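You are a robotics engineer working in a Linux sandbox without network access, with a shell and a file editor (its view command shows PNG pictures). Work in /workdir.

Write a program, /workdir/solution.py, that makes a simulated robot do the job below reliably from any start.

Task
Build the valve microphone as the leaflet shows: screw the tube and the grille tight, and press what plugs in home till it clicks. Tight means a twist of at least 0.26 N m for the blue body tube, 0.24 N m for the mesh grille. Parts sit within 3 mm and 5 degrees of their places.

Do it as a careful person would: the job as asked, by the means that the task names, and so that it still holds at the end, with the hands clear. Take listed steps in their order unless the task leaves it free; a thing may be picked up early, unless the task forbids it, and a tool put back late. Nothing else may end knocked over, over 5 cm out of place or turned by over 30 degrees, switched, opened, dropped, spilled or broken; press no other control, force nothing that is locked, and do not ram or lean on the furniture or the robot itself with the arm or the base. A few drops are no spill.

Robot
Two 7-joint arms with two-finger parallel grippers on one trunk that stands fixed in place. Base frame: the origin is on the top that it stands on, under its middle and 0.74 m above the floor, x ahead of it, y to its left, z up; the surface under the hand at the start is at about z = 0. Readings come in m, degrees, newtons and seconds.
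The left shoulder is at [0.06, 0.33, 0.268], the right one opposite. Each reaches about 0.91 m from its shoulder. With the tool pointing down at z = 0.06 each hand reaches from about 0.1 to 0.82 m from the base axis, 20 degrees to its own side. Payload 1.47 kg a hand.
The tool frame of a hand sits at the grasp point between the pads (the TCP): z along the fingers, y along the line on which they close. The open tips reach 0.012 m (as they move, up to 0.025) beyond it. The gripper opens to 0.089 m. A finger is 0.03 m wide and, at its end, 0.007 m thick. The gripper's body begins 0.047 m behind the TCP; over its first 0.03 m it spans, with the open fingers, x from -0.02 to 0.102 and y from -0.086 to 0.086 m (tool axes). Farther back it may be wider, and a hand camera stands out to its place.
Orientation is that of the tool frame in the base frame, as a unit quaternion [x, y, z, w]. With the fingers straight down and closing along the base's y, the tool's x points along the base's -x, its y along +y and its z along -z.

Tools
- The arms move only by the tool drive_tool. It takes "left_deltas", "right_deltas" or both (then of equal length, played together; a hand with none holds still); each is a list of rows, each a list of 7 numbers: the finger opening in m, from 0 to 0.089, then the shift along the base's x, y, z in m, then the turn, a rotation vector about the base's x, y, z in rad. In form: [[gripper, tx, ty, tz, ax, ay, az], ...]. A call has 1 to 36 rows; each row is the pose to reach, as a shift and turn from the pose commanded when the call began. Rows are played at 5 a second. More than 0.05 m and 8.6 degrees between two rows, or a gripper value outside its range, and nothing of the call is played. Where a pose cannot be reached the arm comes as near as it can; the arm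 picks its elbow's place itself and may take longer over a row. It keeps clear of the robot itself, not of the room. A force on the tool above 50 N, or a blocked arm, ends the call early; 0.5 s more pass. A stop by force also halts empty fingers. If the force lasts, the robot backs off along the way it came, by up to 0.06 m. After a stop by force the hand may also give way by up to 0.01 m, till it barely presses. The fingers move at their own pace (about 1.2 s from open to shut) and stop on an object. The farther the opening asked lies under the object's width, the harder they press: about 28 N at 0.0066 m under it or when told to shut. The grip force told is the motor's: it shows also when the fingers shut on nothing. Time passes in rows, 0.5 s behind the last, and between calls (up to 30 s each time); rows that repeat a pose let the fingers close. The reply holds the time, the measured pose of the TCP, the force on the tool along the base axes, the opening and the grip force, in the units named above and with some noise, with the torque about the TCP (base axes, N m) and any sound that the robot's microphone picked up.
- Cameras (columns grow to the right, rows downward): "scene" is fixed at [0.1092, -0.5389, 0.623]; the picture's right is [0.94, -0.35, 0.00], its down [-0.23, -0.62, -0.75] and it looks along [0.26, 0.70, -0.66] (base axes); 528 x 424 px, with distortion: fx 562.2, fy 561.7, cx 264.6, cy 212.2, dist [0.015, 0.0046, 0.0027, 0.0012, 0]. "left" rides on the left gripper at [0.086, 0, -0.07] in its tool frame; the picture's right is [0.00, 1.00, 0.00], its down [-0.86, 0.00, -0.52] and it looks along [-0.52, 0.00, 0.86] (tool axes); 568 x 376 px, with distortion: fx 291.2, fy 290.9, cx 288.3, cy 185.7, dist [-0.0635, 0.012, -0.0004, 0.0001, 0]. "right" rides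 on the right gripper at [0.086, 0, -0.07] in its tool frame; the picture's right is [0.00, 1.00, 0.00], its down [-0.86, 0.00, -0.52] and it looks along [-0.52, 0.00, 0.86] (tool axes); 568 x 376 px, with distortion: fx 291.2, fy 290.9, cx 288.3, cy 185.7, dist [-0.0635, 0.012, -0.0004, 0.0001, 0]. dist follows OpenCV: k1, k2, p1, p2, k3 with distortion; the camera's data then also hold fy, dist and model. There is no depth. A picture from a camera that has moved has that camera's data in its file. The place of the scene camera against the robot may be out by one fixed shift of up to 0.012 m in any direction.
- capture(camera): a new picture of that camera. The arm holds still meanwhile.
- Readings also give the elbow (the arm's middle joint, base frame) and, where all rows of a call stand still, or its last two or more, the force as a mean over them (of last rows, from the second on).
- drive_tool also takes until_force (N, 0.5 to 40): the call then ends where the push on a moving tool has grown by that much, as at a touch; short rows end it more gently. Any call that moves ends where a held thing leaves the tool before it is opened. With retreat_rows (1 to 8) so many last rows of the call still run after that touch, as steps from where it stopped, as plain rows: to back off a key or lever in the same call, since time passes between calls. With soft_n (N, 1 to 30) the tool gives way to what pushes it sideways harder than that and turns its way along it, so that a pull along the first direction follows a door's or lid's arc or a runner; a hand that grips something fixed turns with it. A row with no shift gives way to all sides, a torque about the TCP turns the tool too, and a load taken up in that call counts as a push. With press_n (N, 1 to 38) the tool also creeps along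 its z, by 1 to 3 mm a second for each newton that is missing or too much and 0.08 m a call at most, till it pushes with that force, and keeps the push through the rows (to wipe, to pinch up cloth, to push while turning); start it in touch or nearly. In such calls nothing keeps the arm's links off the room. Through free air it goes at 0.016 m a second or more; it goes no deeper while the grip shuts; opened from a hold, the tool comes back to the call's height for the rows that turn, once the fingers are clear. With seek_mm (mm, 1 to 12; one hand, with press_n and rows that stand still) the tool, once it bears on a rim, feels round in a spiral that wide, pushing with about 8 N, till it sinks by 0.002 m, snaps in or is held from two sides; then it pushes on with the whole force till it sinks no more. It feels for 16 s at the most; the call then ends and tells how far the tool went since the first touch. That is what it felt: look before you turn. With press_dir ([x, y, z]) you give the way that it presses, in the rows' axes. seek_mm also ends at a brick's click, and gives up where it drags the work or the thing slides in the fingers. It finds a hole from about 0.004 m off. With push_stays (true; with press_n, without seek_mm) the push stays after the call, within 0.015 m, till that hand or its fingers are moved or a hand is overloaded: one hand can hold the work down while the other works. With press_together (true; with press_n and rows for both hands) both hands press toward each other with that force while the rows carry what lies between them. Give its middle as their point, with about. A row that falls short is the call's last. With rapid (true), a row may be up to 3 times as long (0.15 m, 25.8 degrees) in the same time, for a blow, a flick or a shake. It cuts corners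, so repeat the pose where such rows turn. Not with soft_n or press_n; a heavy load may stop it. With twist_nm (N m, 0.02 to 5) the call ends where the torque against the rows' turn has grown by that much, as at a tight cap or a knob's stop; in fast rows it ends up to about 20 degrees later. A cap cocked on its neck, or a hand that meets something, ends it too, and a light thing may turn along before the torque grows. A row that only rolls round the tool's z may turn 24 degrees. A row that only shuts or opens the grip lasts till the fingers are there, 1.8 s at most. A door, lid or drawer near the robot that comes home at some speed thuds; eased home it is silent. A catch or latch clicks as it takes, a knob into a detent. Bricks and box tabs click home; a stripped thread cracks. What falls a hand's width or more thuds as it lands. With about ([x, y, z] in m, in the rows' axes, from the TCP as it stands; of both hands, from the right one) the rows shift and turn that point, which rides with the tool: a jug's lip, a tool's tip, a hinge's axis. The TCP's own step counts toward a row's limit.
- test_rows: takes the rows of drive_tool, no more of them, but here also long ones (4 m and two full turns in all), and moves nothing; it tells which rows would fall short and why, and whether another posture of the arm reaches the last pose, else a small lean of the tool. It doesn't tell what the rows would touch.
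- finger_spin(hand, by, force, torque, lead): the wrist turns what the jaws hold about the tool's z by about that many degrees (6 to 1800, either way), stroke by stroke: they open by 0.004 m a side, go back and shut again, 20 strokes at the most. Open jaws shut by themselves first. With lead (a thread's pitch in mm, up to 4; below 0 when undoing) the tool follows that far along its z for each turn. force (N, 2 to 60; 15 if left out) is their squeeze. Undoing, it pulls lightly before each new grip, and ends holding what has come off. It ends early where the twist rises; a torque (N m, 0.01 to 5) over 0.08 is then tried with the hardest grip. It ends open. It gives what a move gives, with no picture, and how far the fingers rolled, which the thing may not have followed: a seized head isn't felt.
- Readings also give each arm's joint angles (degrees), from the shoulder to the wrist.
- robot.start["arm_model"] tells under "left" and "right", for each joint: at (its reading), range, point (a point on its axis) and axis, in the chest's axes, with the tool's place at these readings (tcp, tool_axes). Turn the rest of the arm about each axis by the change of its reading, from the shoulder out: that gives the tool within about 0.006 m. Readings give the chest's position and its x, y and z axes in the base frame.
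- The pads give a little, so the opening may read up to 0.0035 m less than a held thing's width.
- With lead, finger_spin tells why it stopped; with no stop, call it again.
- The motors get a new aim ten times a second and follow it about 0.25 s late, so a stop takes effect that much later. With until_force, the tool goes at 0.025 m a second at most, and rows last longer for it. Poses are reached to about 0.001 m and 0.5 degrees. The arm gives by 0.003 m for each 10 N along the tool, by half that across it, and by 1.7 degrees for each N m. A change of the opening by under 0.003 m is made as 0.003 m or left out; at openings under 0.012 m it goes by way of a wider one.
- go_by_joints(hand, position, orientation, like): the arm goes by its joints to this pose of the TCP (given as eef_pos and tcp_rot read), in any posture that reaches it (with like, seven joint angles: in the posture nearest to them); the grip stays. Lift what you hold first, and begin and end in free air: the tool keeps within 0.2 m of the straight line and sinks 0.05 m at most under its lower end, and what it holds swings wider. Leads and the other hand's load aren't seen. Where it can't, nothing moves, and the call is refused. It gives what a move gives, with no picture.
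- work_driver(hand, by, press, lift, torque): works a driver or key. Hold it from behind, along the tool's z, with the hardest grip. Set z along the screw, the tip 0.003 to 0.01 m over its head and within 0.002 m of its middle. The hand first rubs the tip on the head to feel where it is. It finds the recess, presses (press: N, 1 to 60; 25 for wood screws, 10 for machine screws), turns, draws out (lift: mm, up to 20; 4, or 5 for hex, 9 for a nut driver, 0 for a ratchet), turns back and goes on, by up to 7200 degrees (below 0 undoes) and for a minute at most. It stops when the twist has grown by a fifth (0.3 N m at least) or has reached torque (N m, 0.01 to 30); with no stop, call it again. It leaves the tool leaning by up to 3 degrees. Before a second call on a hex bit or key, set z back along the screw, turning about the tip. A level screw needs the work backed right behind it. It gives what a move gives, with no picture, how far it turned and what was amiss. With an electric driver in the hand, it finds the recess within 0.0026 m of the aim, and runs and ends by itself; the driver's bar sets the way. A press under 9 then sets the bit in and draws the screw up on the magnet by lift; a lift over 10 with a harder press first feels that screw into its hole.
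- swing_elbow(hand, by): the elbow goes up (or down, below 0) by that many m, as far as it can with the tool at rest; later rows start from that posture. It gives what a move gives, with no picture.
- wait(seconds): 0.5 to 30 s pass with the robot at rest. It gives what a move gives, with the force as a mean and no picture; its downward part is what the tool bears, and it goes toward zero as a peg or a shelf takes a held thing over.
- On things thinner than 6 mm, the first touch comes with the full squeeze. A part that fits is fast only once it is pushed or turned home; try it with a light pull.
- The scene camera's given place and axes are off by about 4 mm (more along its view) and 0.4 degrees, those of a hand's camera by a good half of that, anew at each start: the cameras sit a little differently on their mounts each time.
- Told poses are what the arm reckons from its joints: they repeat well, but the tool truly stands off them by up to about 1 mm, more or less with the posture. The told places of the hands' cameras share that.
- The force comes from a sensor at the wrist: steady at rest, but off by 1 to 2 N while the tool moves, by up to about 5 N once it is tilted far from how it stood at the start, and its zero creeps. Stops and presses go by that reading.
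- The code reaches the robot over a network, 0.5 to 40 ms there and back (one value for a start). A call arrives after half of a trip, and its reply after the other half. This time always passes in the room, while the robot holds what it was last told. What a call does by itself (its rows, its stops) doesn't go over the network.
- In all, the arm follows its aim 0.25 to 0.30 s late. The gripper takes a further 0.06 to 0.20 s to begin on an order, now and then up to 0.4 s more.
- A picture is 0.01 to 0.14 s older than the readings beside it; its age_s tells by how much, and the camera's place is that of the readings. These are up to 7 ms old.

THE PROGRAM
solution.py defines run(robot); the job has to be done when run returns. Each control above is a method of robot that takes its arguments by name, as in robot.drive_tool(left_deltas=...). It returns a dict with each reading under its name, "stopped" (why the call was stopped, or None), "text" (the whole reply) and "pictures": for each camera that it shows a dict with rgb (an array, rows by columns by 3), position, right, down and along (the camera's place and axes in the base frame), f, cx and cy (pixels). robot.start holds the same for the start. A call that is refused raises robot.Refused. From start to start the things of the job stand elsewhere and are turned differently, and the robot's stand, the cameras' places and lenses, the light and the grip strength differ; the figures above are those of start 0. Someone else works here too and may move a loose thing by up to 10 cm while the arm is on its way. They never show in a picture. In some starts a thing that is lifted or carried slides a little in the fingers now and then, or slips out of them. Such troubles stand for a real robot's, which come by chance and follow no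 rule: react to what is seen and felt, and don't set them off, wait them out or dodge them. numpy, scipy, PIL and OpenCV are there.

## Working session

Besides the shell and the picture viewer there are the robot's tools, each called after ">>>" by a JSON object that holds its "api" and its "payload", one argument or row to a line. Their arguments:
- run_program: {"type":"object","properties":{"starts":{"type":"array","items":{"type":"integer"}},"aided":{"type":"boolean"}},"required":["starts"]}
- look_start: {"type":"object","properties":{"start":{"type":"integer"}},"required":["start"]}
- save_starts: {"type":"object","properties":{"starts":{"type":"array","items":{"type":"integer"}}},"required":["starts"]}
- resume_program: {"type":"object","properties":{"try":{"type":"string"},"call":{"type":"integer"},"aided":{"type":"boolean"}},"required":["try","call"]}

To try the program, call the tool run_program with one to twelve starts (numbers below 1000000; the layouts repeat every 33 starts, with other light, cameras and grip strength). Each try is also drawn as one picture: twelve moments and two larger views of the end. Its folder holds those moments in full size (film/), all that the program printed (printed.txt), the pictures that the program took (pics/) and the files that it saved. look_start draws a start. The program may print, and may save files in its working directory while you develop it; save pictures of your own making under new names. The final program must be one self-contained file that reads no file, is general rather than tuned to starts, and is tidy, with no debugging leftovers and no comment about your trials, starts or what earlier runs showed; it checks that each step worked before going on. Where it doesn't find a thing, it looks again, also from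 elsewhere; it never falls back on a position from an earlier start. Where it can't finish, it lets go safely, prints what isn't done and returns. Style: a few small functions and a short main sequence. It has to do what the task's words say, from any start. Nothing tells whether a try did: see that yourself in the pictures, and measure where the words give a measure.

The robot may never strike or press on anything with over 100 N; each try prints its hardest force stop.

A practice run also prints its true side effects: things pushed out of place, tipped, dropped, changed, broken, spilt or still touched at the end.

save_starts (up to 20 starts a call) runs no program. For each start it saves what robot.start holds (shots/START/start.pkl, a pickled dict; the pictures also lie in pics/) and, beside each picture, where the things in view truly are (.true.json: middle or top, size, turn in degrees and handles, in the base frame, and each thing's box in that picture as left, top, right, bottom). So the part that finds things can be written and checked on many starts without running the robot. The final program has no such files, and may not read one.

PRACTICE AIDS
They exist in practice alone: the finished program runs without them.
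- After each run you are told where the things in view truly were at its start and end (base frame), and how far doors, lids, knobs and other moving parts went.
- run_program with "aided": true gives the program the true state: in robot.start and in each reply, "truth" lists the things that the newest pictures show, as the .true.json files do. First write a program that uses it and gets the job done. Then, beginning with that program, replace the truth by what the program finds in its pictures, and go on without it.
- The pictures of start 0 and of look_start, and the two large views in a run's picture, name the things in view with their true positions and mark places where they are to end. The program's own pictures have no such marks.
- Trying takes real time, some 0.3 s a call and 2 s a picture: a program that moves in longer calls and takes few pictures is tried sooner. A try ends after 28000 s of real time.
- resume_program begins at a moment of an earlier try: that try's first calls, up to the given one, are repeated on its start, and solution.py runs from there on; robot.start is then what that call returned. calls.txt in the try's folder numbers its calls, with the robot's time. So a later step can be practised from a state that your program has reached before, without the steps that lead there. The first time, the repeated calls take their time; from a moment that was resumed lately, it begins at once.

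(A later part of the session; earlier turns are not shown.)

View /workdir/runs/030_start4/room.png

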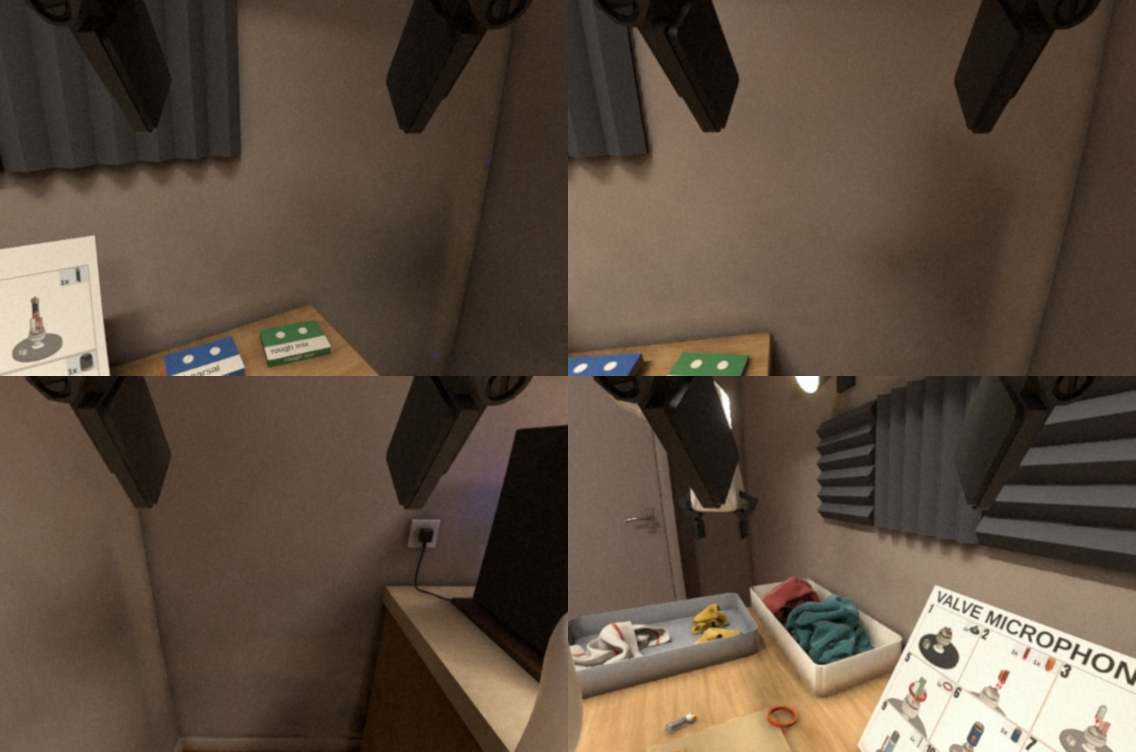

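```bash
cd /workdir && cat src/00_head.py src/10_geometry.py src/20_parts.py src/50_robot.py
```

```text
"""Builds the valve microphone of the leaflet."""
from collections import namedtuple
from copy import copy
from functools import cache
from itertools import product

import cv2
import numpy as np
from numpy.linalg import inv, norm
from scipy.spatial import KDTree
from scipy.spatial.transform import Rotation

# ---------------------------------------------------------------- geometry

MM = 0.001
EYE = np.eye(4)
UP = EYE[2, :3]


def shift(x=0.0, y=0.0, z=0.0):
    T = np.eye(4)
    T[:3, 3] = x, y, z
    return T


def turn(axis, degrees):
    T = np.eye(4)
    T[:3, :3] = cv2.Rodrigues(EYE["xyz".index(axis), :3] * np.radians(degrees))[0]
    return T


def frame(position, z, x):
    """The pose at this position whose z is given and whose x lies as near as can be to x."""
    z = unit(z)
    x = unit(x - z * np.dot(x, z))
    T = shift(*position)
    T[:3, :3] = np.c_[x, np.cross(z, x), z]
    return T


def nudge(T, step):
    """T shifted by step[:3] and turned about its own origin by step[3:], both in the outer axes."""
    out = shift(*(T[:3, 3] + step[:3]))
    out[:3, :3] = cv2.Rodrigues(np.array(step[3:], float))[0] @ T[:3, :3]
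    return out


def step_between(A, B):
    """The step with which nudge takes A to B."""
    return np.r_[B[:3, 3] - A[:3, 3], Rotation.from_matrix(B[:3, :3] @ A[:3, :3].T).as_rotvec()]


def apply(T, points):
    return points @ np.swapaxes(T[..., :3, :3], -1, -2) + T[..., None, :3, 3]


def unit(v):
    return np.asarray(v) / (norm(v, axis=-1, keepdims=True) + 1e-12)


Shape = namedtuple("Shape", "paint pose half bore round taper rims")


def rod(paint, diameter, z0, z1, bore=0, top=None, at=(0, 0), axes=EYE, rims=(-1, 1)):
    """A cylinder, tube or cone along z, in mm."""
    top = diameter if top is None else top
    r = (diameter + top) / 4
    return Shape(paint, axes @ shift(*np.r_[at, (z0 + z1) / 2] * MM), np.array([r, r, (z1 - z0) / 2]) * MM,
                 np.array([bore, bore]) * MM / 2, True, (top - diameter) / 2 / (z1 - z0), rims)


def bar(paint, wx, wy, z0, z1, bore=(0, 0), at=(0, 0), axes=EYE, rims=(-1, 1)):
    """A box or a rectangular tube along z, in mm."""
    return Shape(paint, axes @ shift(*np.r_[at, (z0 + z1) / 2] * MM), np.array([wx, wy, z1 - z0]) * MM / 2,
                 np.array(bore) * MM / 2, False, 0.0, rims)


def placed(shapes, T):
    return [s._replace(pose=T @ s.pose) for s in shapes]


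class Solid:
    """A union of shapes that tells distances and what it hides."""

    def __init__(self, shapes):
        back = np.array([inv(s.pose) for s in shapes], np.float32)
        self.axes = back[:, :3, :3].transpose(1, 0, 2).reshape(-1, 3)
        self.origin = back[:, :3, 3].T.reshape(-1, 1)
        self.half = np.array([s.half for s in shapes], np.float32).T[..., None]
        self.bore = np.array([s.bore if s.bore[0] else (-1, -1) for s in shapes], np.float32).T[..., None]
        self.round = np.array([[s.round] for s in shapes])
        self.taper = np.array([[s.taper] for s in shapes], np.float32)

    def distance(self, points):
        """Signed distance of each point (any leading shape) to the nearest shape."""
        flat = points.reshape(-1, 3).astype(np.float32)
        out = np.concatenate([self._distance(flat[i:i + 4000]) for i in range(0, max(len(flat), 1), 4000)])
        return out.reshape(points.shape[:-1])

    def _distance(self, points):
        x, y, z = (self.axes @ points.T + self.origin).reshape(3, len(self.round), -1)
        radius = np.sqrt(x * x + y * y)
        x = np.where(self.round, radius, np.abs(x))
        y = np.where(self.round, 0, np.abs(y))
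        dx, dy, dz = x - self.half[0] - self.taper * z, y - self.half[1], np.abs(z) - self.half[2]
        dx = np.maximum(dx, np.minimum(self.bore[0] - x, self.bore[1] - y))
        outside = np.sqrt(np.maximum(dx, 0) ** 2 + np.maximum(dy, 0) ** 2 + np.maximum(dz, 0) ** 2)
        return (outside + np.minimum(np.maximum(np.maximum(dx, dy), dz), 0)).min(0)

    def hides(self, points, eye):
        """Which points can't be seen from the eye."""
        ray, length = unit(eye - points), norm(eye - points, axis=1)
        travel, hidden = np.full(len(points), 0.0004), np.zeros(len(points), bool)
        live = np.arange(len(points))
        while len(live):
            d = self.distance(points[live] + ray[live] * travel[live, None])
            hidden[live] = d < -0.0001
            travel[live] += np.maximum(d, 0) + 0.0004 + 0.03 * np.minimum(travel, length - travel)[live]
            live = live[~hidden[live] & (travel[live] < length[live] - 0.015)]
        return hidden


def loop(half, is_round, spacing):
    """Points round a circle or a rectangle in the plane z = 0, and their outward normals."""
    if is_round:
        a = np.linspace(0, 2 * np.pi, max(12, int(2 * np.pi * half[0] / spacing)), endpoint=False)
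        normals = np.c_[np.cos(a), np.sin(a), 0 * a]
        return normals * half[0], normals
    points, normals = [], []
    for k, sign in product((0, 1), (-1, 1)):
        along = spread(half[1 - k], spacing)[:, None] * EYE[1 - k, :3]
        points.append(along + sign * half[k] * EYE[k, :3])
        normals.append(np.tile(sign * EYE[k, :3], (len(along), 1)))
    return np.concatenate(points), np.concatenate(normals)


def spread(half, spacing):
    n = max(1, round(2 * half / spacing))
    return (np.arange(n) + 0.5) * 2 * half / n - half


def outline(shape, eye, spacing):
    """Points on a shape's edges and silhouette, with the edge's direction and the way into the shape."""
    up, half, lines = EYE[2, :3], shape.half, []
    for end in shape.rims:
        walls = [(half[:2] + shape.taper * end * half[2], 1)] + [(shape.bore, -1)] * bool(shape.bore[0])
        for size, side in walls:
            points, normals = loop(size, shape.round, spacing)
            lines.append((points + end * half[2] * up, np.cross(up, normals), -side * normals - end * up))
    z = spread(half[2], spacing)[:, None]
    if shape.round:
        e = apply(inv(shape.pose), eye[None])[0]
        cosine = (half[0] + shape.taper * e[2]) / (np.hypot(e[0], e[1]) + 1e-9)
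        angles = np.arctan2(e[1], e[0]) + np.array([-1, 1]) * np.arccos(cosine) if abs(cosine) < 1 else []
        corners = [half[0] * np.array([np.cos(a), np.sin(a), 0]) for a in angles]
    else:
        corners = [np.array([i * half[0], j * half[1], 0]) for i, j in product((-1, 1), repeat=2)]
    for corner in corners:
        way, one = up + shape.taper * unit(corner), np.ones_like(z)
        lines.append((corner + z * way, one * way, -one * unit(corner)))
    if not lines:
        return np.zeros((3, 0, 3))
    points, way, inward = (np.concatenate(x) for x in zip(*lines))
    return np.array([apply(shape.pose, points), way @ shape.pose[:3, :3].T, inward @ shape.pose[:3, :3].T])


def skin(shape, spacing):
    """Points spread evenly over a shape's outer surface."""
    half, patches = shape.half, []
    for z in spread(half[2], spacing):
        patches.append(loop(half[:2] + shape.taper * z, shape.round, spacing)[0] + [0, 0, z])
    for end in (-1, 1):
        size = half[:2] + shape.taper * end * half[2]
        grid = np.array(list(product(spread(size[0], spacing), spread(size[1], spacing), [end * half[2]])))
        r = norm(grid[:, :2], axis=1)
        on = (r < size[0]) & (r >= shape.bore[0]) if shape.round else (np.abs(grid[:, :2]) >= shape.bore).any(1)
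        patches.append(grid[on])
    return apply(shape.pose, np.concatenate(patches))


# ---------------------------------------------------------------- the things

FACING = turn("y", 90)

SHAPES = {
    "base": [rod("slate", 150, 0, 11.8), rod("steel", 40, 12, 20, top=24, rims=()), rod("black", 20, 20, 32, rims=()),
             rod("steel", 30, 32, 46, top=50, rims=()), rod("steel", 53, 46, 62, rims=(1,)),
             rod("steel", 44.7, 62, 77.6, rims=(-1,)), rod("red", 11.2, 77.6, 84, 6.3, at=(-9.85, 9.1)),
             rod("black", 13.4, 77.6, 84, 8.7, at=(-11.3, -7.6)), rod("white", 15.5, 77.6, 84, 10.3, at=(12.65, 0)),
             bar("brass", 7.4, 35.8, 77.6, 84, (2.4, 30.6)), bar("steel", 15, 20.9, 11.8, 35.3, (8.2, 14.1), at=(56.6, 0))],
    "beige board": [bar("beige", 210, 210, 0, 9), bar("wood", 16, 40, 9, 21, at=(50, -60))]
    + [rod("wood", bore + 11, 9, 15, bore, at=(-60, y)) for bore, y in ((10.4, 60), (6.4, -7), (8.4, -67))],
    "purple board": [bar("wood", 210, 250, 0, 8.5), bar("purple", 198, 238, 8, 9, rims=(1,)),
                     bar("wood", 14.6, 20.8, 9, 33, (8.4, 14.4), at=(60, 8)), rod("wood", 4.8, 9, 16, at=(-60, -5))],
    "tube": [rod("blue", 51.8, 0, 80, 45.4), rod("steel", 46.4, 80, 96, 38.8)],
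    "pop screen": [bar("black", 14.6, 20.6, 0, 24, (8.4, 14.4)), rod("black", 81, -3.5, 3.5, axes=shift(z=0.0645) @ FACING)],
    "post": [bar("steel", 7.8, 13.9, 0, 125)],
    "grille": [rod("steel", 54.2, 0, 13.5, 46.9), rod("mesh", 53, 13.5, 46, rims=()), rod("mesh", 53, 46, 55, top=50, rims=()),
               rod("mesh", 50, 55, 62, top=38.6, rims=()), rod("mesh", 38.6, 62, 66, top=14, rims=())],
    "circuit board": [bar("green", 1.6, 30, 0, 76), bar("white", 11.6, 22, 74.6, 88.6), rod("gold", 4.8, 88.6, 96)],
    "rubber ring": [rod("rubber", 55, 0, 6.5, 46)],
    "brass ring": [rod("brass", 56.4, 0, 6.4, 47.2)],
    "capsule": [rod("black", 11.8, 0, 10), rod("ivory", 32, -6, 6, axes=shift(z=0.025) @ FACING),
                rod("foil", 24.7, -6.1, 6.1, axes=shift(z=0.025) @ FACING)],
    "capacitor": [rod("gold", 6, 0, 6.6), rod("red", 10.5, 6.6, 42.6)],
    "transformer": [rod("gold", 8, 0, 6.5), rod("copper", 13.9, 6.5, 28.5)],
    "valve": [rod("gold", 10, 0, 6.5), rod("white", 16, 6.5, 15.5), rod("mesh", 10, 15.5, 42, rims=()),
              rod("steel", 13.4, 42, 47, rims=()), rod("steel", 13.4, 47, 52, top=6, rims=()),
              rod("glass", 16, 15.5, 47, rims=()), rod("glass", 16, 47, 54, top=7, rims=())],
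}

HOLDERS = {"valve": ("beige board", -60, 60), "capacitor": ("beige board", -60, -7), "transformer": ("beige board", -60, -67),
           "circuit board": ("beige board", 50, -60), "capsule": ("purple board", -60, -5), "post": ("purple board", 60, 8),
           "pop screen": ("purple board", 60, -75)}


def finger_tip(opening):
    """How far beyond the TCP the finger tips stand; they swing on links of 55 mm."""
    return np.sqrt(0.055 ** 2 - (opening / 2 - 0.009) ** 2) - 0.030


def fingers(opening, rounding=1.7):
    """The two finger tips, as short as their rounded corners make them look, then the thicker parts behind them."""
    w, tip = opening / 2 / MM, finger_tip(opening) / MM
    slabs = ((29.4, 0.1, 7.6, 40, rounding), (33, 3, 13, 40, 14), (34, 3, 37, 70, 36))
    return [bar("black", wide, outer - inner, tip - back, tip - front, at=(0, side * (w + (inner + outer) / 2)), rims=(1,))
            for wide, inner, outer, back, front in slabs for side in (-1, 1)]


def gripper(opening):
    w, tip = opening / 2 / MM, finger_tip(opening) / MM
    return fingers(opening, 0) + [bar("black", 40, 2 * w + 96, tip - 85, tip - 72), bar("black", 42, 104, -70, -47),
                               bar("black", 76, 104, -150, -70), bar("black", 26, 36, -120, -80, at=(-46, 0)),
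                               bar("black", 26, 44, -96, -66, at=(91, 0)), bar("black", 60, 30, -128, -88, at=(62, 0))]


CAMERA = frame([0.0857, 0, -0.0711], [-0.517, 0, 0.856], [0, 1, 0])




# ---------------------------------------------------------------- the robot

OPEN, SHUT = 0.089, 0.0
NEVER, RISKY = 100, 14  # costs of a pose: out of reach, and likely to touch something
STIFFNESS = np.array([1500, 1500, 1000, 1000, 1000, 800, 800])  # of the joints, in N m for each radian
PAD_GIVE = 0.00008  # m for each newton


class Trouble(Exception):
    """A step did not work."""


class Arm:
    """The kinematics of one arm, for many postures at once. Angles are in radians."""

    def __init__(self, model, chest):
        self.at, self.limits = np.radians(model["at"]), np.radians(model["range"]).T
        self.limits[0, 1] = np.radians(-55)  # the upper arm isn't to lean far back into unseen room
        self.limits[1, 3], self.limits[0, 5] = np.radians([174, -62])  # nor the hand to fold close to the arm
        self.refused = np.zeros((0, 7))
        self.axes, self.points = unit(np.array(model["axis"])), np.array(model["point"]) + chest
        self.sense = np.sign(self.axes[0, 2])  # the left arm counts its rolling joints the other way
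        self.tool = frame(np.array(model["tcp"]) + chest, model["tool_axes"][2], model["tool_axes"][0])

    def chain(self, joints):
        """The tool's pose, and a point on each joint's axis with that axis."""
        steps = np.tile(EYE, (len(joints), 7, 1, 1))
        turns = Rotation.from_rotvec(((joints - self.at)[..., None] * self.axes).reshape(-1, 3))
        steps[..., :3, :3] = turns.as_matrix().reshape(-1, 7, 3, 3)
        steps[..., :3, 3] = self.points - (steps[..., :3, :3] @ self.points[..., None])[..., 0]
        for k in range(1, 7):
            steps[:, k] = steps[:, k - 1] @ steps[:, k]
        axes = (steps[..., :3, :3] @ self.axes[..., None])[..., 0]
        return steps[:, 6] @ self.tool, apply(steps, self.points[:, None])[:, :, 0], axes

    def balls(self, joints):
        """The middles of balls of 48 mm radius that make up the arm from the elbow to the gripper."""
        tool, points, axes = self.chain(joints)
        offsets = np.array([(0, -0.01), (0, 0.05), (0.06, 0.055), (0.12, 0.035), (0.18, 0), (0.25, 0), (0.32, 0)])
        forearm = points[:, 5, None] - offsets * [self.sense, 1] @ axes[:, 4:6]
        wrist = tool[:, None, :3, 3] - np.c_[[0.17, 0.215, 0.26]] * tool[:, None, :3, 2]
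        return np.concatenate([points[:, 2:4], forearm, wrist], axis=1)

    def give(self, joints, force):
        """The shift and turn by which the tool gives way to this force on it."""
        tool, points, axes = (x[0] for x in self.chain(joints[None]))
        J = np.c_[np.cross(axes, tool[:3, 3] - points), axes].T
        return J @ (force @ J[:3] / STIFFNESS) + np.r_[force, 0, 0, 0] * PAD_GIVE

    def limbs(self, joints):
        points = self.chain(joints[None])[1][0]
        return [rod("black", width, -60, norm(b - a) / MM + more, axes=frame(a, b - a, [0.5, 0.6, 0.7]))
                for a, b, width, more in zip(points[[1, 3, 4]], points[[3, 4, 6]], (190, 150, 130), (60, 60, 0))]

    def solve(self, targets, like=None):
        """Joint angles for each target, near `like` or else in the easiest posture, and a cost for the strain."""
        if like is not None:
            return self._descend(targets, np.broadcast_to(like, (len(targets), 7)), False)
        wrist = targets[:, :3, 3] - 0.15 * targets[:, :3, 2] - self.points[0]
        seeds = np.radians([[0, 10, 0, 120, 0, 50, 0], [-22, 5, 26, 150, 158, -25, 0], [22, 5, -26, 150, -158, -25, 0]])
        joints, targets = np.repeat(seeds, len(targets), axis=0), np.tile(targets, (len(seeds), 1, 1))
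        joints[:, 0] += np.tile(np.arctan2(wrist[:, 1], wrist[:, 0]) * self.sense, len(seeds))
        tool, _, axes = self.chain(joints)
        joints[:, 6] = (steps_to(tool, targets)[:, 3:] * axes[:, 6]).sum(1)
        joints, strain = self._descend(targets, joints, True)
        best = strain.reshape(len(seeds), -1).argmin(0) * len(wrist) + np.arange(len(wrist))
        return joints[best], strain[best]

    def shunned(self, joints):
        """From 0 to 1: how near each posture is to one that the robot refused."""
        return np.exp(-np.square((joints[..., None, :6] - self.refused[:, :6]) / 0.25).sum(-1)).max(-1, initial=0)

    def _descend(self, targets, joints, afresh):
        low, high = self.limits + np.radians([[3], [-3]])
        for k in range(40):
            tool, points, axes = self.chain(joints)
            miss = steps_to(tool, targets) * [1, 1, 1, 0.3, 0.3, 0.3]
            J = np.concatenate([np.cross(axes, tool[:, None, :3, 3] - points), 0.3 * axes], axis=2).transpose(0, 2, 1)
            bound = np.arange(7) < (6 if afresh and k < 12 else 7)
            crowding = (np.maximum(joints - high + 0.2, 0) - np.maximum(low + 0.2 - joints, 0)) * bound
            wish = -(crowding + joints * [0, 0, 0.2, 0, 0.03, 0, 0] * afresh) * (k < 32)
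            lack = miss[..., None] - J @ wish[..., None]
            shares = J.transpose(0, 2, 1) * np.exp(-100 * crowding ** 2)[..., None]
            step = wish + (shares @ np.linalg.solve(J @ shares + 2e-4 * np.eye(6), lack))[..., 0]
            joints = joints + step / np.maximum(1, np.abs(step).max(1, keepdims=True) / 0.4)
            joints = np.where(bound, np.clip(joints, low, high), (joints + np.pi) % (2 * np.pi) - np.pi)
        strain = 40 * (crowding ** 2).sum(1) + 0.3 * joints[:, 2] ** 2 + 0.25 * joints[:, 4] ** 2 + 15 * self.shunned(joints)
        return joints, np.where(norm(miss, axis=1) < 0.0007, strain, NEVER)


def steps_to(poses, targets):
    turns = Rotation.from_matrix(targets[:, :3, :3] @ poses[:, :3, :3].transpose(0, 2, 1))
    return np.c_[targets[:, :3, 3] - poses[:, :3, 3], turns.as_rotvec()]


class Hand:
    """One arm with its gripper and camera: what it last read, what it holds, and its plain moves."""

    def __init__(self, robot, side):
        self.robot, self.side, self.sign = robot, side, 1 if side == "left" else -1
        self.arm = Arm(robot.start["arm_model"][side], np.array(robot.start["chest position"]))
        self.cast, self.mount = colour_cast(robot.start["pictures"][side]), EYE
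        self.grip, self.load, self.held, self.width, self.other = OPEN, None, EYE, 0.0, None
        self.rest, self.clicked = np.zeros(3), False
        self.read(robot.start)

    def read(self, reply):
        self.pose = shift(*reply[self.side + "_eef_pos"])
        self.pose[:3, :3] = Rotation.from_quat(reply[self.side + "_tcp_rot"]).as_matrix()
        self.joints = np.radians(reply[self.side + "_joint angles"])
        self.opening = reply[self.side + "_opening"]
        self.force = np.array(reply.get(self.side + "_mean force", reply[self.side + "_force"]))

    def call(self, control, **arguments):
        reply = getattr(self.robot, control)(**arguments)
        self.read(reply)
        self.other.read(reply)
        self.clicked |= "snap" in reply["text"]
        for hand in (self, self.other):
            if hand.load and (hand.opening < hand.width - 0.005 or hand is self and "left the tool" in reply["text"]):
                name, hand.load = hand.load, None
                raise Trouble(f"the {name} slipped from the fingers")
        return reply

    def play(self, steps, **options):
        rows = [[float(self.grip)] + [float(x) for x in step] for step in steps]
        return self.call("drive_tool", **{self.side + "_deltas": rows}, **options)

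    def move(self, target, pace=0.025, rest=1, **options):
        """Goes straight to the target with so many metres a row. Tells whether nothing stopped it."""
        while True:
            step = step_between(self.pose, target)
            count = int(max(norm(step[:3]) / pace, norm(step[3:]) / 0.12)) + 1
            shares = np.minimum(np.arange(1, count + rest + 1) / count, 1)[:36]
            reply = self.play(shares[:, None] * step, **options)
            if reply["stopped"] or shares[-1] == 1 or norm(step_between(self.pose, target)) > norm(step) - 0.005:
                return not reply["stopped"]

    def glide(self, target, force=8):
        """Goes straight to the target, but no farther than a touch."""
        if not self.move(target, 0.01, until_force=force):
            raise Trouble(f"the {self.side} hand met something on its way")

    def move_exactly(self, target, pace=0.025):
        self.move(target, pace, rest=2)
        for _ in range(3):
            miss = step_between(self.pose, target)
            if norm(miss[:3]) > 0.0003 or norm(miss[3:]) > 0.006:
                self.play([0.6 * miss] * 2)

    def tare(self):
        self.call("wait", seconds=1)
        self.rest, self.clicked = self.force, False

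    def push(self):
        """How hard the tool bears down."""
        return (self.force - self.rest)[2]

    def bear(self, push):
        """Moves the arm's aim so that the tool, staying where it is, comes nearer to pushing straight down that hard."""
        step = self.arm.give(self.joints, self.force - self.rest - push * UP)
        self.play([step / 2, step, step, step])

    def slide(self, push, x, y):
        """Shifts the tool sideways while it bears down that hard."""
        step = self.arm.give(self.joints, (self.push() - push) * UP) + [x, y, 0, 0, 0, 0]
        self.play([step / 2, step, step, step])

    def ease(self, push=0.0):
        for _ in range(5):
            if norm(self.force - self.rest - push * UP) > 1.2:
                self.bear(push)

        if abs(opening - self.grip) > 0.0005:
            self.grip = np.clip(opening, SHUT, OPEN)
            self.play(np.zeros((3, 6)))

    def reach(self, target, grasp):
        """Feels its way to a grasp; after a touch it leaves room for the fingers to close."""
        if not self.move(target, 0.002, until_force=5):
            growth = finger_tip(grasp.width) - finger_tip(self.opening)
            self.move(self.pose @ shift(z=-0.001 - max(growth, 0)), 0.002)

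    def grasp(self, name, held, width):
        """Closes on a part of this width that lies at `held` in the tool's frame."""
        self.set_grip(width + 0.002 if name == "rubber ring" else SHUT)
        if not -0.004 < self.opening - width < 0.003:
            raise Trouble(f"the fingers did not close on the {name} as they should")
        self.load, self.held, self.width = name, held, self.opening

    def loosened(self, gap):
        """The opening that leaves this gap between each finger and the load."""
        return self.opening + 2 * gap * (-1 if self.load == "rubber ring" else 1)

    def release(self, gap):
        opening, self.load = self.loosened(gap), None
        self.set_grip(opening)

    def swing(self, joints):
        """Goes by the joints to this posture. Tells whether the robot took the order."""
        pose = self.arm.chain(joints[None])[0][0]
        try:
            reply = self.call("go_by_joints", hand=self.side, position=pose[:3, 3].tolist(), like=np.degrees(joints).tolist(),
                              orientation=Rotation.from_matrix(pose[:3, :3]).as_quat().tolist())
        except self.robot.Refused:
            self.arm.refused = np.r_[self.arm.refused, joints[None]]
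            return False
        if reply["stopped"]:
            raise Trouble(f"the {self.side} arm was stopped on its way")
        return True

    def look(self):
        self.call("wait", seconds=0.5)
        picture = self.robot.capture(camera=self.side)["pictures"][self.side]
        return View(picture, self.pose @ CAMERA @ self.mount, placed(fingers(self.opening), self.pose), self.cast)

    def calibrate(self, views):
        """Finds how the camera truly sits on the hand from the finger tips in these views, and corrects the views."""
        tips = [(v, v.fingers[:2], lambda x, v=v: inv(v.pose @ nudge(EYE, x)), v.fingers[2:]) for v in views]
        offset = nudge(EYE, align(tips, spans((2, 2, 4, 0, 0, 0.25)), (14, 6, 3, 2))[0])
        self.mount = self.mount @ offset
        for view in views:
            view.pose = view.pose @ offset
            view.blind = view.covered(view.fingers)

    def carried(self):
        return placed(SHAPES.get(self.load, []), self.pose @ self.held)

    def shapes(self):
        return placed(gripper(self.opening), self.pose) + self.carried()

    def body(self):
        return self.shapes() + self.arm.limbs(self.joints)
```

```bash
cd /workdir && cat src/55_grips.py src/60_bench.py
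```

```text
# ---------------------------------------------------------------- grips

DOWN = turn("y", 180)
ROUND = tuple(range(0, 360, 15))
THREADED = ("tube", "grille")
Grasp = namedtuple("Grasp", "pose width gap cost kind")

# How a part is held for fitting: width, rolls round its axis, and heights on it of the finger tips, best first.
TOP_GRIPS = {
    "transformer": [(13.9, ROUND, (17, 18.5, 20, 21.5))],
    "capacitor": [(10.5, ROUND, (30.5, 32, 34))],
    "valve": [(16, ROUND, (30, 33, 36))],
    "circuit board": [(11.6, (90, 270), (73, 76))],
    "rubber ring": [(22, ROUND, (0.5, 2))],
    "tube": [(51.8, ROUND, (52, 58, 64))],
    "brass ring": [(56.4, ROUND, (0.5, 2, 3.5))],
    "capsule": [(32, (0, 180), (17, 20, 22))],
    "grille": [(53, ROUND, (22, 28, 34))],
    "post": [(13.9, (0, 180), (102, 110)), (7.8, (90, 270), (102, 110))],
    "pop screen": [(7, (90, 270), (82, 88))],
}
# How a lying part is taken across: width, rolls, heights on it up to which the fingers reach, and how far they pass its axis.
SIDE_GRIPS = {
    "transformer": [(13.9, ROUND, (15.5, 14, 17), (6, 4.5, 3))],
    "capacitor": [(10.5, ROUND, (27, 22, 17), (4.5, 3.5, 2.5))],
    "valve": [(16, ROUND, (27, 22, 32), (7, 5, 3.5))],
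    "tube": [(51.8, ROUND, (46, 38, 54, 30), (14, 9, 5))],
    "grille": [(54, ROUND, (18, 24, 12), (14, 9, 5))],
}
# How a flat part is taken by the corners of slanted fingers, which serves both where it lies and for fitting it:
# width, the height on it at which it is best held, and the height that the fingers stay above as far aside as given last.
FLAT_GRIPS = {"circuit board": (22, 84, 77.5, 2.5), "capsule": (32, 25, 4, 30), "post": (13.9, 110, 85, 30), "pop screen": (81, 64.5, 40, 30)}


def grasp(width, gap, cost, roll, pitch, height, across=0.0, depth=0.0):
    """A grasp in a part's frame: the point of its axis at this height lies so far across the pads and behind their tips."""
    at_pads = shift(across * MM, 0, finger_tip(width * MM) - depth * MM)
    return Grasp(turn("z", roll) @ shift(z=height * MM) @ turn("y", pitch) @ DOWN @ inv(at_pads),
                 width * MM, gap * MM, cost, (width, pitch))


@cache
def top_grasps(name):
    """Grasps for fitting a part, the upright ones cheapest."""
    pitches, gaps = {0: 0, -14: 1.5, 14: 1.5, -28: 4, 28: 4}, (6, 3.5)
    if name in THREADED:
        pitches = {0: 0}
    elif name == "rubber ring":  # it would squash between the fingers, so they spread inside it
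        pitches, gaps = {0: 0}, (-5,)
    return [grasp(width, gap, 0.4 * k + 0.3 * j + 0.1 * (gaps[0] - gap) + cost, roll, pitch, tip, -15 * np.sign(pitch) * ("ring" in name))
            for k, (width, rolls, tips) in enumerate(TOP_GRIPS[name])
            for (j, tip), roll, (pitch, cost), gap in product(enumerate(tips), rolls, pitches.items(), gaps)
            ] + (slanted_grasps(*FLAT_GRIPS[name]) if name in FLAT_GRIPS else [])


def slanted_grasps(width, middle, lowest, aside):
    """The skewed ones among these only serve to bring a part out into the open."""
    options = []
    for pitch, side, half, skew, past, gap in product(range(30, 136, 15), (-1, 1), (0, 180), (0, -12, 12, -24, 24), (5, 4, 3, 2), (6, 3.5)):
        cosine, sine, roll = np.cos(np.radians(pitch)), np.sin(np.radians(pitch)), half + skew
        cost = 2 + abs(pitch - 50) / 30 + 0.6 * (5 - past) + 0.1 * (6 - gap) + 3 * abs(skew) ** 0.4
        if pitch <= 90:
            corner, along = max(middle, lowest + sine * min((past + aside) / cosine, 30)), min(past / cosine, 15)
            options.append(grasp(width, gap, cost, roll, side * pitch, corner - along * sine, side * (15 - along), past - along * cosine))
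        else:
            options.append(grasp(width, gap, cost, roll, side * pitch, middle + past * cosine / sine, -side * 15, past / sine))
    return options


@cache
def side_grasps(name):
    options = []
    for width, rolls, edges, depths in SIDE_GRIPS[name]:
        for (j, edge), (k, depth), roll, side, lean, gap in product(enumerate(edges), enumerate(depths), rolls, (-1, 1),
                                                                    (0, -12, 12, -24, 24), (6, 3.5)):
            slant = np.tan(np.radians(lean))
            edge -= max(slant * depth, -slant * (width / 2 + 6))
            cost = 0.25 * j + 2 * (1 - depth / depths[0]) + abs(lean) / 12 + 0.15 * (6 - gap)
            if (side, lean) != (1, -24):  # there the camera would be in the other hand's way
                options.append(grasp(width, gap, cost, roll, side * (90 + lean), edge, 15 * side, depth))
    return options


@cache
def foot_grasps(name):
    """Grasps for a part that stands on its head."""
    width = SIDE_GRIPS[name][0][0]
    return [grasp(width, 6, abs(pitch) / 25, roll, 180 + pitch, 17) for roll, pitch in product(ROUND, (0, -15, 15))]


@cache
def cloud(opening):
    """Points on the gripper, opened by so many mm, and the room that each should have."""
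    shapes = gripper(min(opening * MM, OPEN))
    fineness = [(0.004, 0.003)] * 2 + [(0.008, 0.003)] * 2 + [(0.014, 0.008)] * 2 + [(0.021, 0.012)] * 6
    patches = [skin(shape, spacing) for shape, (spacing, _) in zip(shapes, fineness)]
    return np.concatenate(patches), np.repeat([margin for _, margin in fineness], [len(p) for p in patches])


def crowding(room, margin):
    """A cost for each row of clearances: nothing where all have their margin, 10 at a touch."""
    return 10 * np.square(np.maximum(1 - room / margin, 0)).reshape(len(room), -1).max(1)


def cheapest(cost, further):
    """The index with the least cost + further(indices), and that sum. The second part is only worked out where it may matter."""
    best, least = None, NEVER
    order = np.argsort(cost)
    for chunk in np.array_split(order, len(order) // 80 + 1):
        if not len(chunk) or cost[chunk[0]] >= least:
            break
        total = cost[chunk] + further(chunk)
        if total.min() < least:
            best, least = chunk[total.argmin()], total.min()
    return best, least


# ---------------------------------------------------------------- the work place

MAST = [bar("black", 240, 80, 0, 160), bar("black", 290, 110, 0, 900, at=(-80, 0))]
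UNSEEN = [bar("black", 400, 500, 0, 480, at=(-260, y)) for y in (-700, 700)] + [bar("black", 3000, 3000, 0, 900, (1400, 1840))]
SHELF = [bar("black", 600, 2000, 760, 900, at=(700, 0))]
PARKED = np.radians([-55, 0, 0, 100, 0, 80, 0])


class Clutter:
    """Room kept over all that isn't bare table: the farther in from the table's visible wood, the higher."""

    CORNER, CELL = np.array([0.0, -0.9]), 0.01

    def __init__(self):
        self.cells = np.moveaxis(np.mgrid[:80, :180, :1], 0, -1)[:, :, 0] * self.CELL + np.r_[self.CORNER, 0]
        self.bare, self.depth = self.cells[..., 0] < 0.17, np.full((80, 180), -1.0)

    def update(self, views, shapes):
        for view in views:
            column, row = np.moveaxis(np.clip(view.project(self.cells) + 0.5, 0, view.size - 1).astype(int), -1, 0)
            wood = (np.abs(cv2.blur(view.colours, (5, 5)) - WOOD) < [0.12, 0.15, 1.0]).all(2)
            self.bare |= (wood & ~view.blind)[row, column] & (norm(self.cells - view.pose[:3, 3] * [1, 1, 0], axis=2) < 0.3)
        free = self.bare | (Solid(shapes).distance(self.cells + [0, 0, 0.01]) < 0.02)
        free = cv2.morphologyEx(np.uint8(free), cv2.MORPH_CLOSE, np.ones((5, 5)))
        free = cv2.morphologyEx(free, cv2.MORPH_OPEN, np.ones((5, 5)))
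        self.depth = (cv2.distanceTransform(1 - free, cv2.DIST_L2, 5) - cv2.distanceTransform(free, cv2.DIST_L2, 5)) * self.CELL

    def distance(self, points):
        i, j = np.moveaxis(np.clip((points[..., :2] - self.CORNER) / self.CELL + 0.5, 0, [79, 179]).astype(int), -1, 0)
        depth = self.depth[i, j]
        return np.maximum(np.maximum(-depth, 0.55 * (points[..., 2] - 0.06 - 1.5 * depth)), points[..., 2] - 0.27)


class Bench:
    """The two hands and all that is known of the table."""

    def __init__(self, robot):
        self.hands = left, right = Hand(robot, "left"), Hand(robot, "right")
        left.other, right.other = right, left
        self.places, self.fitted, self.clutter, self.surveys = {}, {}, Clutter(), 0

    def poses(self):
        return self.places | {name: self.places["base"] @ T for name, T in self.fitted.items()}

    def next_part(self):
        return next((name for name in SEATS if name not in self.fitted), None)

    def built(self):
        """The shapes of the base and of all that is fitted to it, in the base's own frame."""
        return SHAPES["base"] + shapes_of(self.fitted)

    def shapes(self, but=()):
        return shapes_of(self.poses(), but)

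    def room(self, hand, points, but=(), more=()):
        """How far each point of this hand or its arm is from the table, the things on it and the robot, as far as 0.1 m."""
        own, other = (h.arm.points[0, :2] / MM for h in (hand, hand.other))
        robot = [rod("white", 150, 0, 330, at=own), rod("white", 130, 0, 330, at=other), rod("white", 260, 170, 360, at=other)]
        low, high = points.reshape(-1, 3).min(0), points.reshape(-1, 3).max(0)
        near = [s for s in self.shapes(but) + robot + MAST + UNSEEN + SHELF + list(more)
                if norm(s.pose[:3, 3] - np.clip(s.pose[:3, 3], low, high)) < norm(s.half) + 0.09]
        return np.minimum(np.minimum(points[..., 2].clip(max=0.1), self.clutter.distance(points)), Solid(near).distance(points))

    def effort(self, hand, poses, opening, backs=(0,), but=(), more=(), way=None, spare=0.0):
        """A cost for each pose of the tool, reached from so far back along it: for lack of room and for a strained arm."""
        joints, cost = hand.arm.solve(poses)
        cost += crowding(self.room(hand, hand.arm.balls(joints), but, more) - 0.048, 0.035)
        ways = np.stack([backed(poses, back, way) for back in backs], axis=1)
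        if backs[-1]:
            cost = np.maximum(cost, 0.7 * hand.arm.solve(ways[:, -1], joints)[1])
        millimetres = np.rint(np.broadcast_to(opening, len(poses)) / MM).astype(int)
        for size in np.unique(millimetres):
            chosen = (millimetres == size) & (cost < NEVER)
            if chosen.any():
                points, margin = cloud(size)
                cost[chosen] += crowding(self.room(hand, apply(ways[chosen], points) + [0, 0, 0.0025], but, more), margin + spare)
        return np.where(cost < RISKY, cost, NEVER)

    def travel(self, hand, target, back=0.0, way=None):
        """Brings the tool through free air to so far behind the target, in the posture that suits the target."""
        goal = backed(target, back, way)
        near, strain = hand.arm.solve(np.array([goal, target]), hand.joints)
        short = np.abs(near[0] - hand.joints).max() < 0.6 and norm((goal - hand.pose)[:3, 3]) < 0.1
        room = self._clearance(hand, np.linspace(hand.joints, near[0], 8))
        if strain.max() < 8 and short and room.min() > min(room[0], room[-1], 0.003) - 0.002:
            hand.glide(goal)
        else:
            self.swing(hand, hand.arm.solve(goal[None], hand.arm.solve(target[None])[0])[0][0])
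        if norm(step_between(hand.pose, goal) * [1, 1, 1, 0.1, 0.1, 0.1]) > 0.008:
            raise Trouble(f"the {hand.side} arm did not get where it should")

    def swing(self, hand, joints):
        """Takes the arm to this posture by the way that has most room, and by another where the robot refuses that."""
        for _ in range(4):
            if all(hand.swing(stop) for stop in self._route(hand, joints)):
                return
        raise Trouble(f"the {hand.side} arm found no way")

    def _route(self, hand, joints):
        """The postures along a short and roomy way, from a random search that begins with ways which rise, cross and sink."""
        ends = np.array([hand.joints, joints])
        raised = np.tile(hand.arm.chain(ends)[0], (7, 1, 1, 1))
        raised[..., 2, 3] = np.maximum(raised[..., 2, 3], np.c_[[0, 0.12, 0.17, 0.22, 0.27, 0.32, 0.38]])
        corners = hand.arm.solve(raised.reshape(-1, 4, 4), np.tile(ends, (7, 1)))[0].reshape(7, 2, 7)
        young = np.stack([corners[:, 0] * 0 + ends[0], corners[:, 0], corners.mean(1), corners[:, 1], corners[:, 1] * 0 + ends[1]], axis=1)
        routes, costs = np.zeros((0, 5, 7)), np.zeros(0)
        for width in (0.35, 0.3, 0.2, 0.15, 0.1, 0):
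            length, risk = self._weigh(hand, young)
            routes, costs = np.r_[routes, young], np.r_[costs, length + risk]
            if risk[(length + risk).argmin()] < 0.15 and (length + risk).min() == costs.min():
                break
            young = np.repeat(routes[np.argsort(costs)[:4]], 6, axis=0)
            noise = RANDOM.normal(size=(24, 3, 7)) * (RANDOM.random((24, 3, 1)) < 0.6) * (RANDOM.random((24, 1, 7)) < 0.5)
            young[:, 1:-1] = np.clip(young[:, 1:-1] + width * noise * [1, 0.6, 0, 0.8, 1, 1.5, 2], *hand.arm.limits * 0.97)
        route = routes[costs.argmin()]
        note("route", *[x[0] for x in self._weigh(hand, route[None])], len(costs))
        steps = np.abs(np.diff(route, axis=0)) / ([0.7] * 6 + [1.6])
        return [stop for a, b, step in zip(route, route[1:], steps.max(1)) if step > 0.02
                for stop in np.linspace(a, b, int(step) + 2)[1:]]

    def _weigh(self, hand, routes):
        """For each route its length, and a cost for the stretches that pass close to something."""
        path = np.linspace(routes[:, :-1], routes[:, 1:], 15, axis=2).reshape(len(routes), 4, 15, 7)
        marks, middles = path[:, :, ::2], path[:, :, 1::2]
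        tool = hand.arm.chain(marks.reshape(-1, 7))[0][:, :3, 3].reshape(len(routes), 4, 8, 3)
        lengths = norm(np.diff(tool, axis=2), axis=3) + 0.06 * norm(np.diff(marks, axis=2), axis=3)
        room = self._clearance(hand, middles.reshape(-1, 7)).reshape(lengths.shape)
        danger = 10 * np.maximum(1 - room / 0.04, 0) ** 2 + 30 * np.maximum(1 - room / 0.006, 0)
        return lengths.sum((1, 2)), ((danger + 100 * hand.arm.shunned(middles)) * lengths).sum((1, 2))

    def _clearance(self, hand, path):
        """For each posture, the room that the arm, its gripper and its load have."""
        points, more = cloud(round(hand.opening / MM))[0][::5], hand.other.body()
        if hand.load:
            points = np.r_[points, apply(hand.held, surface(hand.load)[0][::25])]
        return np.minimum(self.room(hand, apply(hand.arm.chain(path)[0], points), more=more).min(1),
                          self.room(hand, hand.arm.balls(path), more=more).min(1) - 0.048)

    def park(self, hand):
        if norm((hand.arm.chain(PARKED[None])[0][0] - hand.pose)[:3, 3]) > 0.03:
            self.swing(hand, PARKED)

    def survey(self, hand):
        """Pictures straight down on this hand's half of the table, each time with the fingers hiding something else."""
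        views = []
        self.park(hand.other)
        if not hand.load:
            hand.set_grip(OPEN)
        roll = (0, -40, 40)[self.surveys % 3] * hand.sign
        for y in (0.48, 0.29, 0.1):
            self.travel(hand, frame([0.31, hand.sign * y, 0.36], [0, 0, -1], [0, 1, 0]) @ turn("z", roll) @ inv(CAMERA))
            views.append(hand.look().without(hand.carried()))
        return views

    def rise(self, hand):
        """Lifts the hand straight up till it and its load are above all that stands near them."""
        own = np.concatenate([skin(s, 0.01) for s in hand.shapes()])
        things = np.concatenate([skin(s, 0.01) for s in self.shapes()] + [own * [1, 1, 0]])
        gap, nearest = KDTree(own[:, :2]).query(things[:, :2], 30, distance_upper_bound=0.02)
        height = (things[:, 2:] - np.r_[own[:, 2], 1][nearest]).max() + 0.015
        return height < 0 or hand.move(shift(z=min(height, 0.16)) @ hand.pose, 0.005, until_force=8)

    def vantage(self, hand, sights, wish, more=(), distances=(0.14, 0.18, 0.23), slopes=(25, 40, 55)):
        """Brings the camera to where it sees these points, from the direction that wish(directions) costs least."""
        middle, more = sights.mean(0), hand.other.body() + list(more)
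        cameras = np.array([shift(*middle) @ turn("z", bearing) @ turn("x", -90 - slope) @ shift(z=-distance) @ turn("z", roll) @ turn("x", aim)
                            for bearing, slope, distance, roll, aim in product(range(0, 360, 20), slopes, distances, (0, 90, 180, 270), (0, -18))])
        poses, rays = cameras @ inv(CAMERA), middle - cameras[:, :3, 3]
        screen = Solid([s for s in self.shapes() + more if s.paint != "glass"])

        def further(k):
            hidden = screen.hides(np.tile(sights, (len(k), 1)), np.repeat(cameras[k, :3, 3], len(sights), axis=0))
            return self.effort(hand, poses[k], hand.opening, (0, 0.03), more=more, spare=0.02) + 4 * hidden.reshape(len(k), -1).mean(1)

        best, cost = cheapest(10 * norm(rays, axis=1) + wish(unit(rays)) + 0.6 * poses[:, 2, 2], further)
        if best is None:
            raise Trouble(f"the {hand.side} camera finds no place to look from")
        note("vantage", hand.side, cost, cameras[best, :3, 3] - middle)
        self.travel(hand, poses[best])


def backed(poses, back, way=None):
    """Tool poses drawn back along their own z, or else along the given way."""
    return poses @ shift(z=-back) if way is None else shift(*back * np.asarray(way)) @ poses
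```

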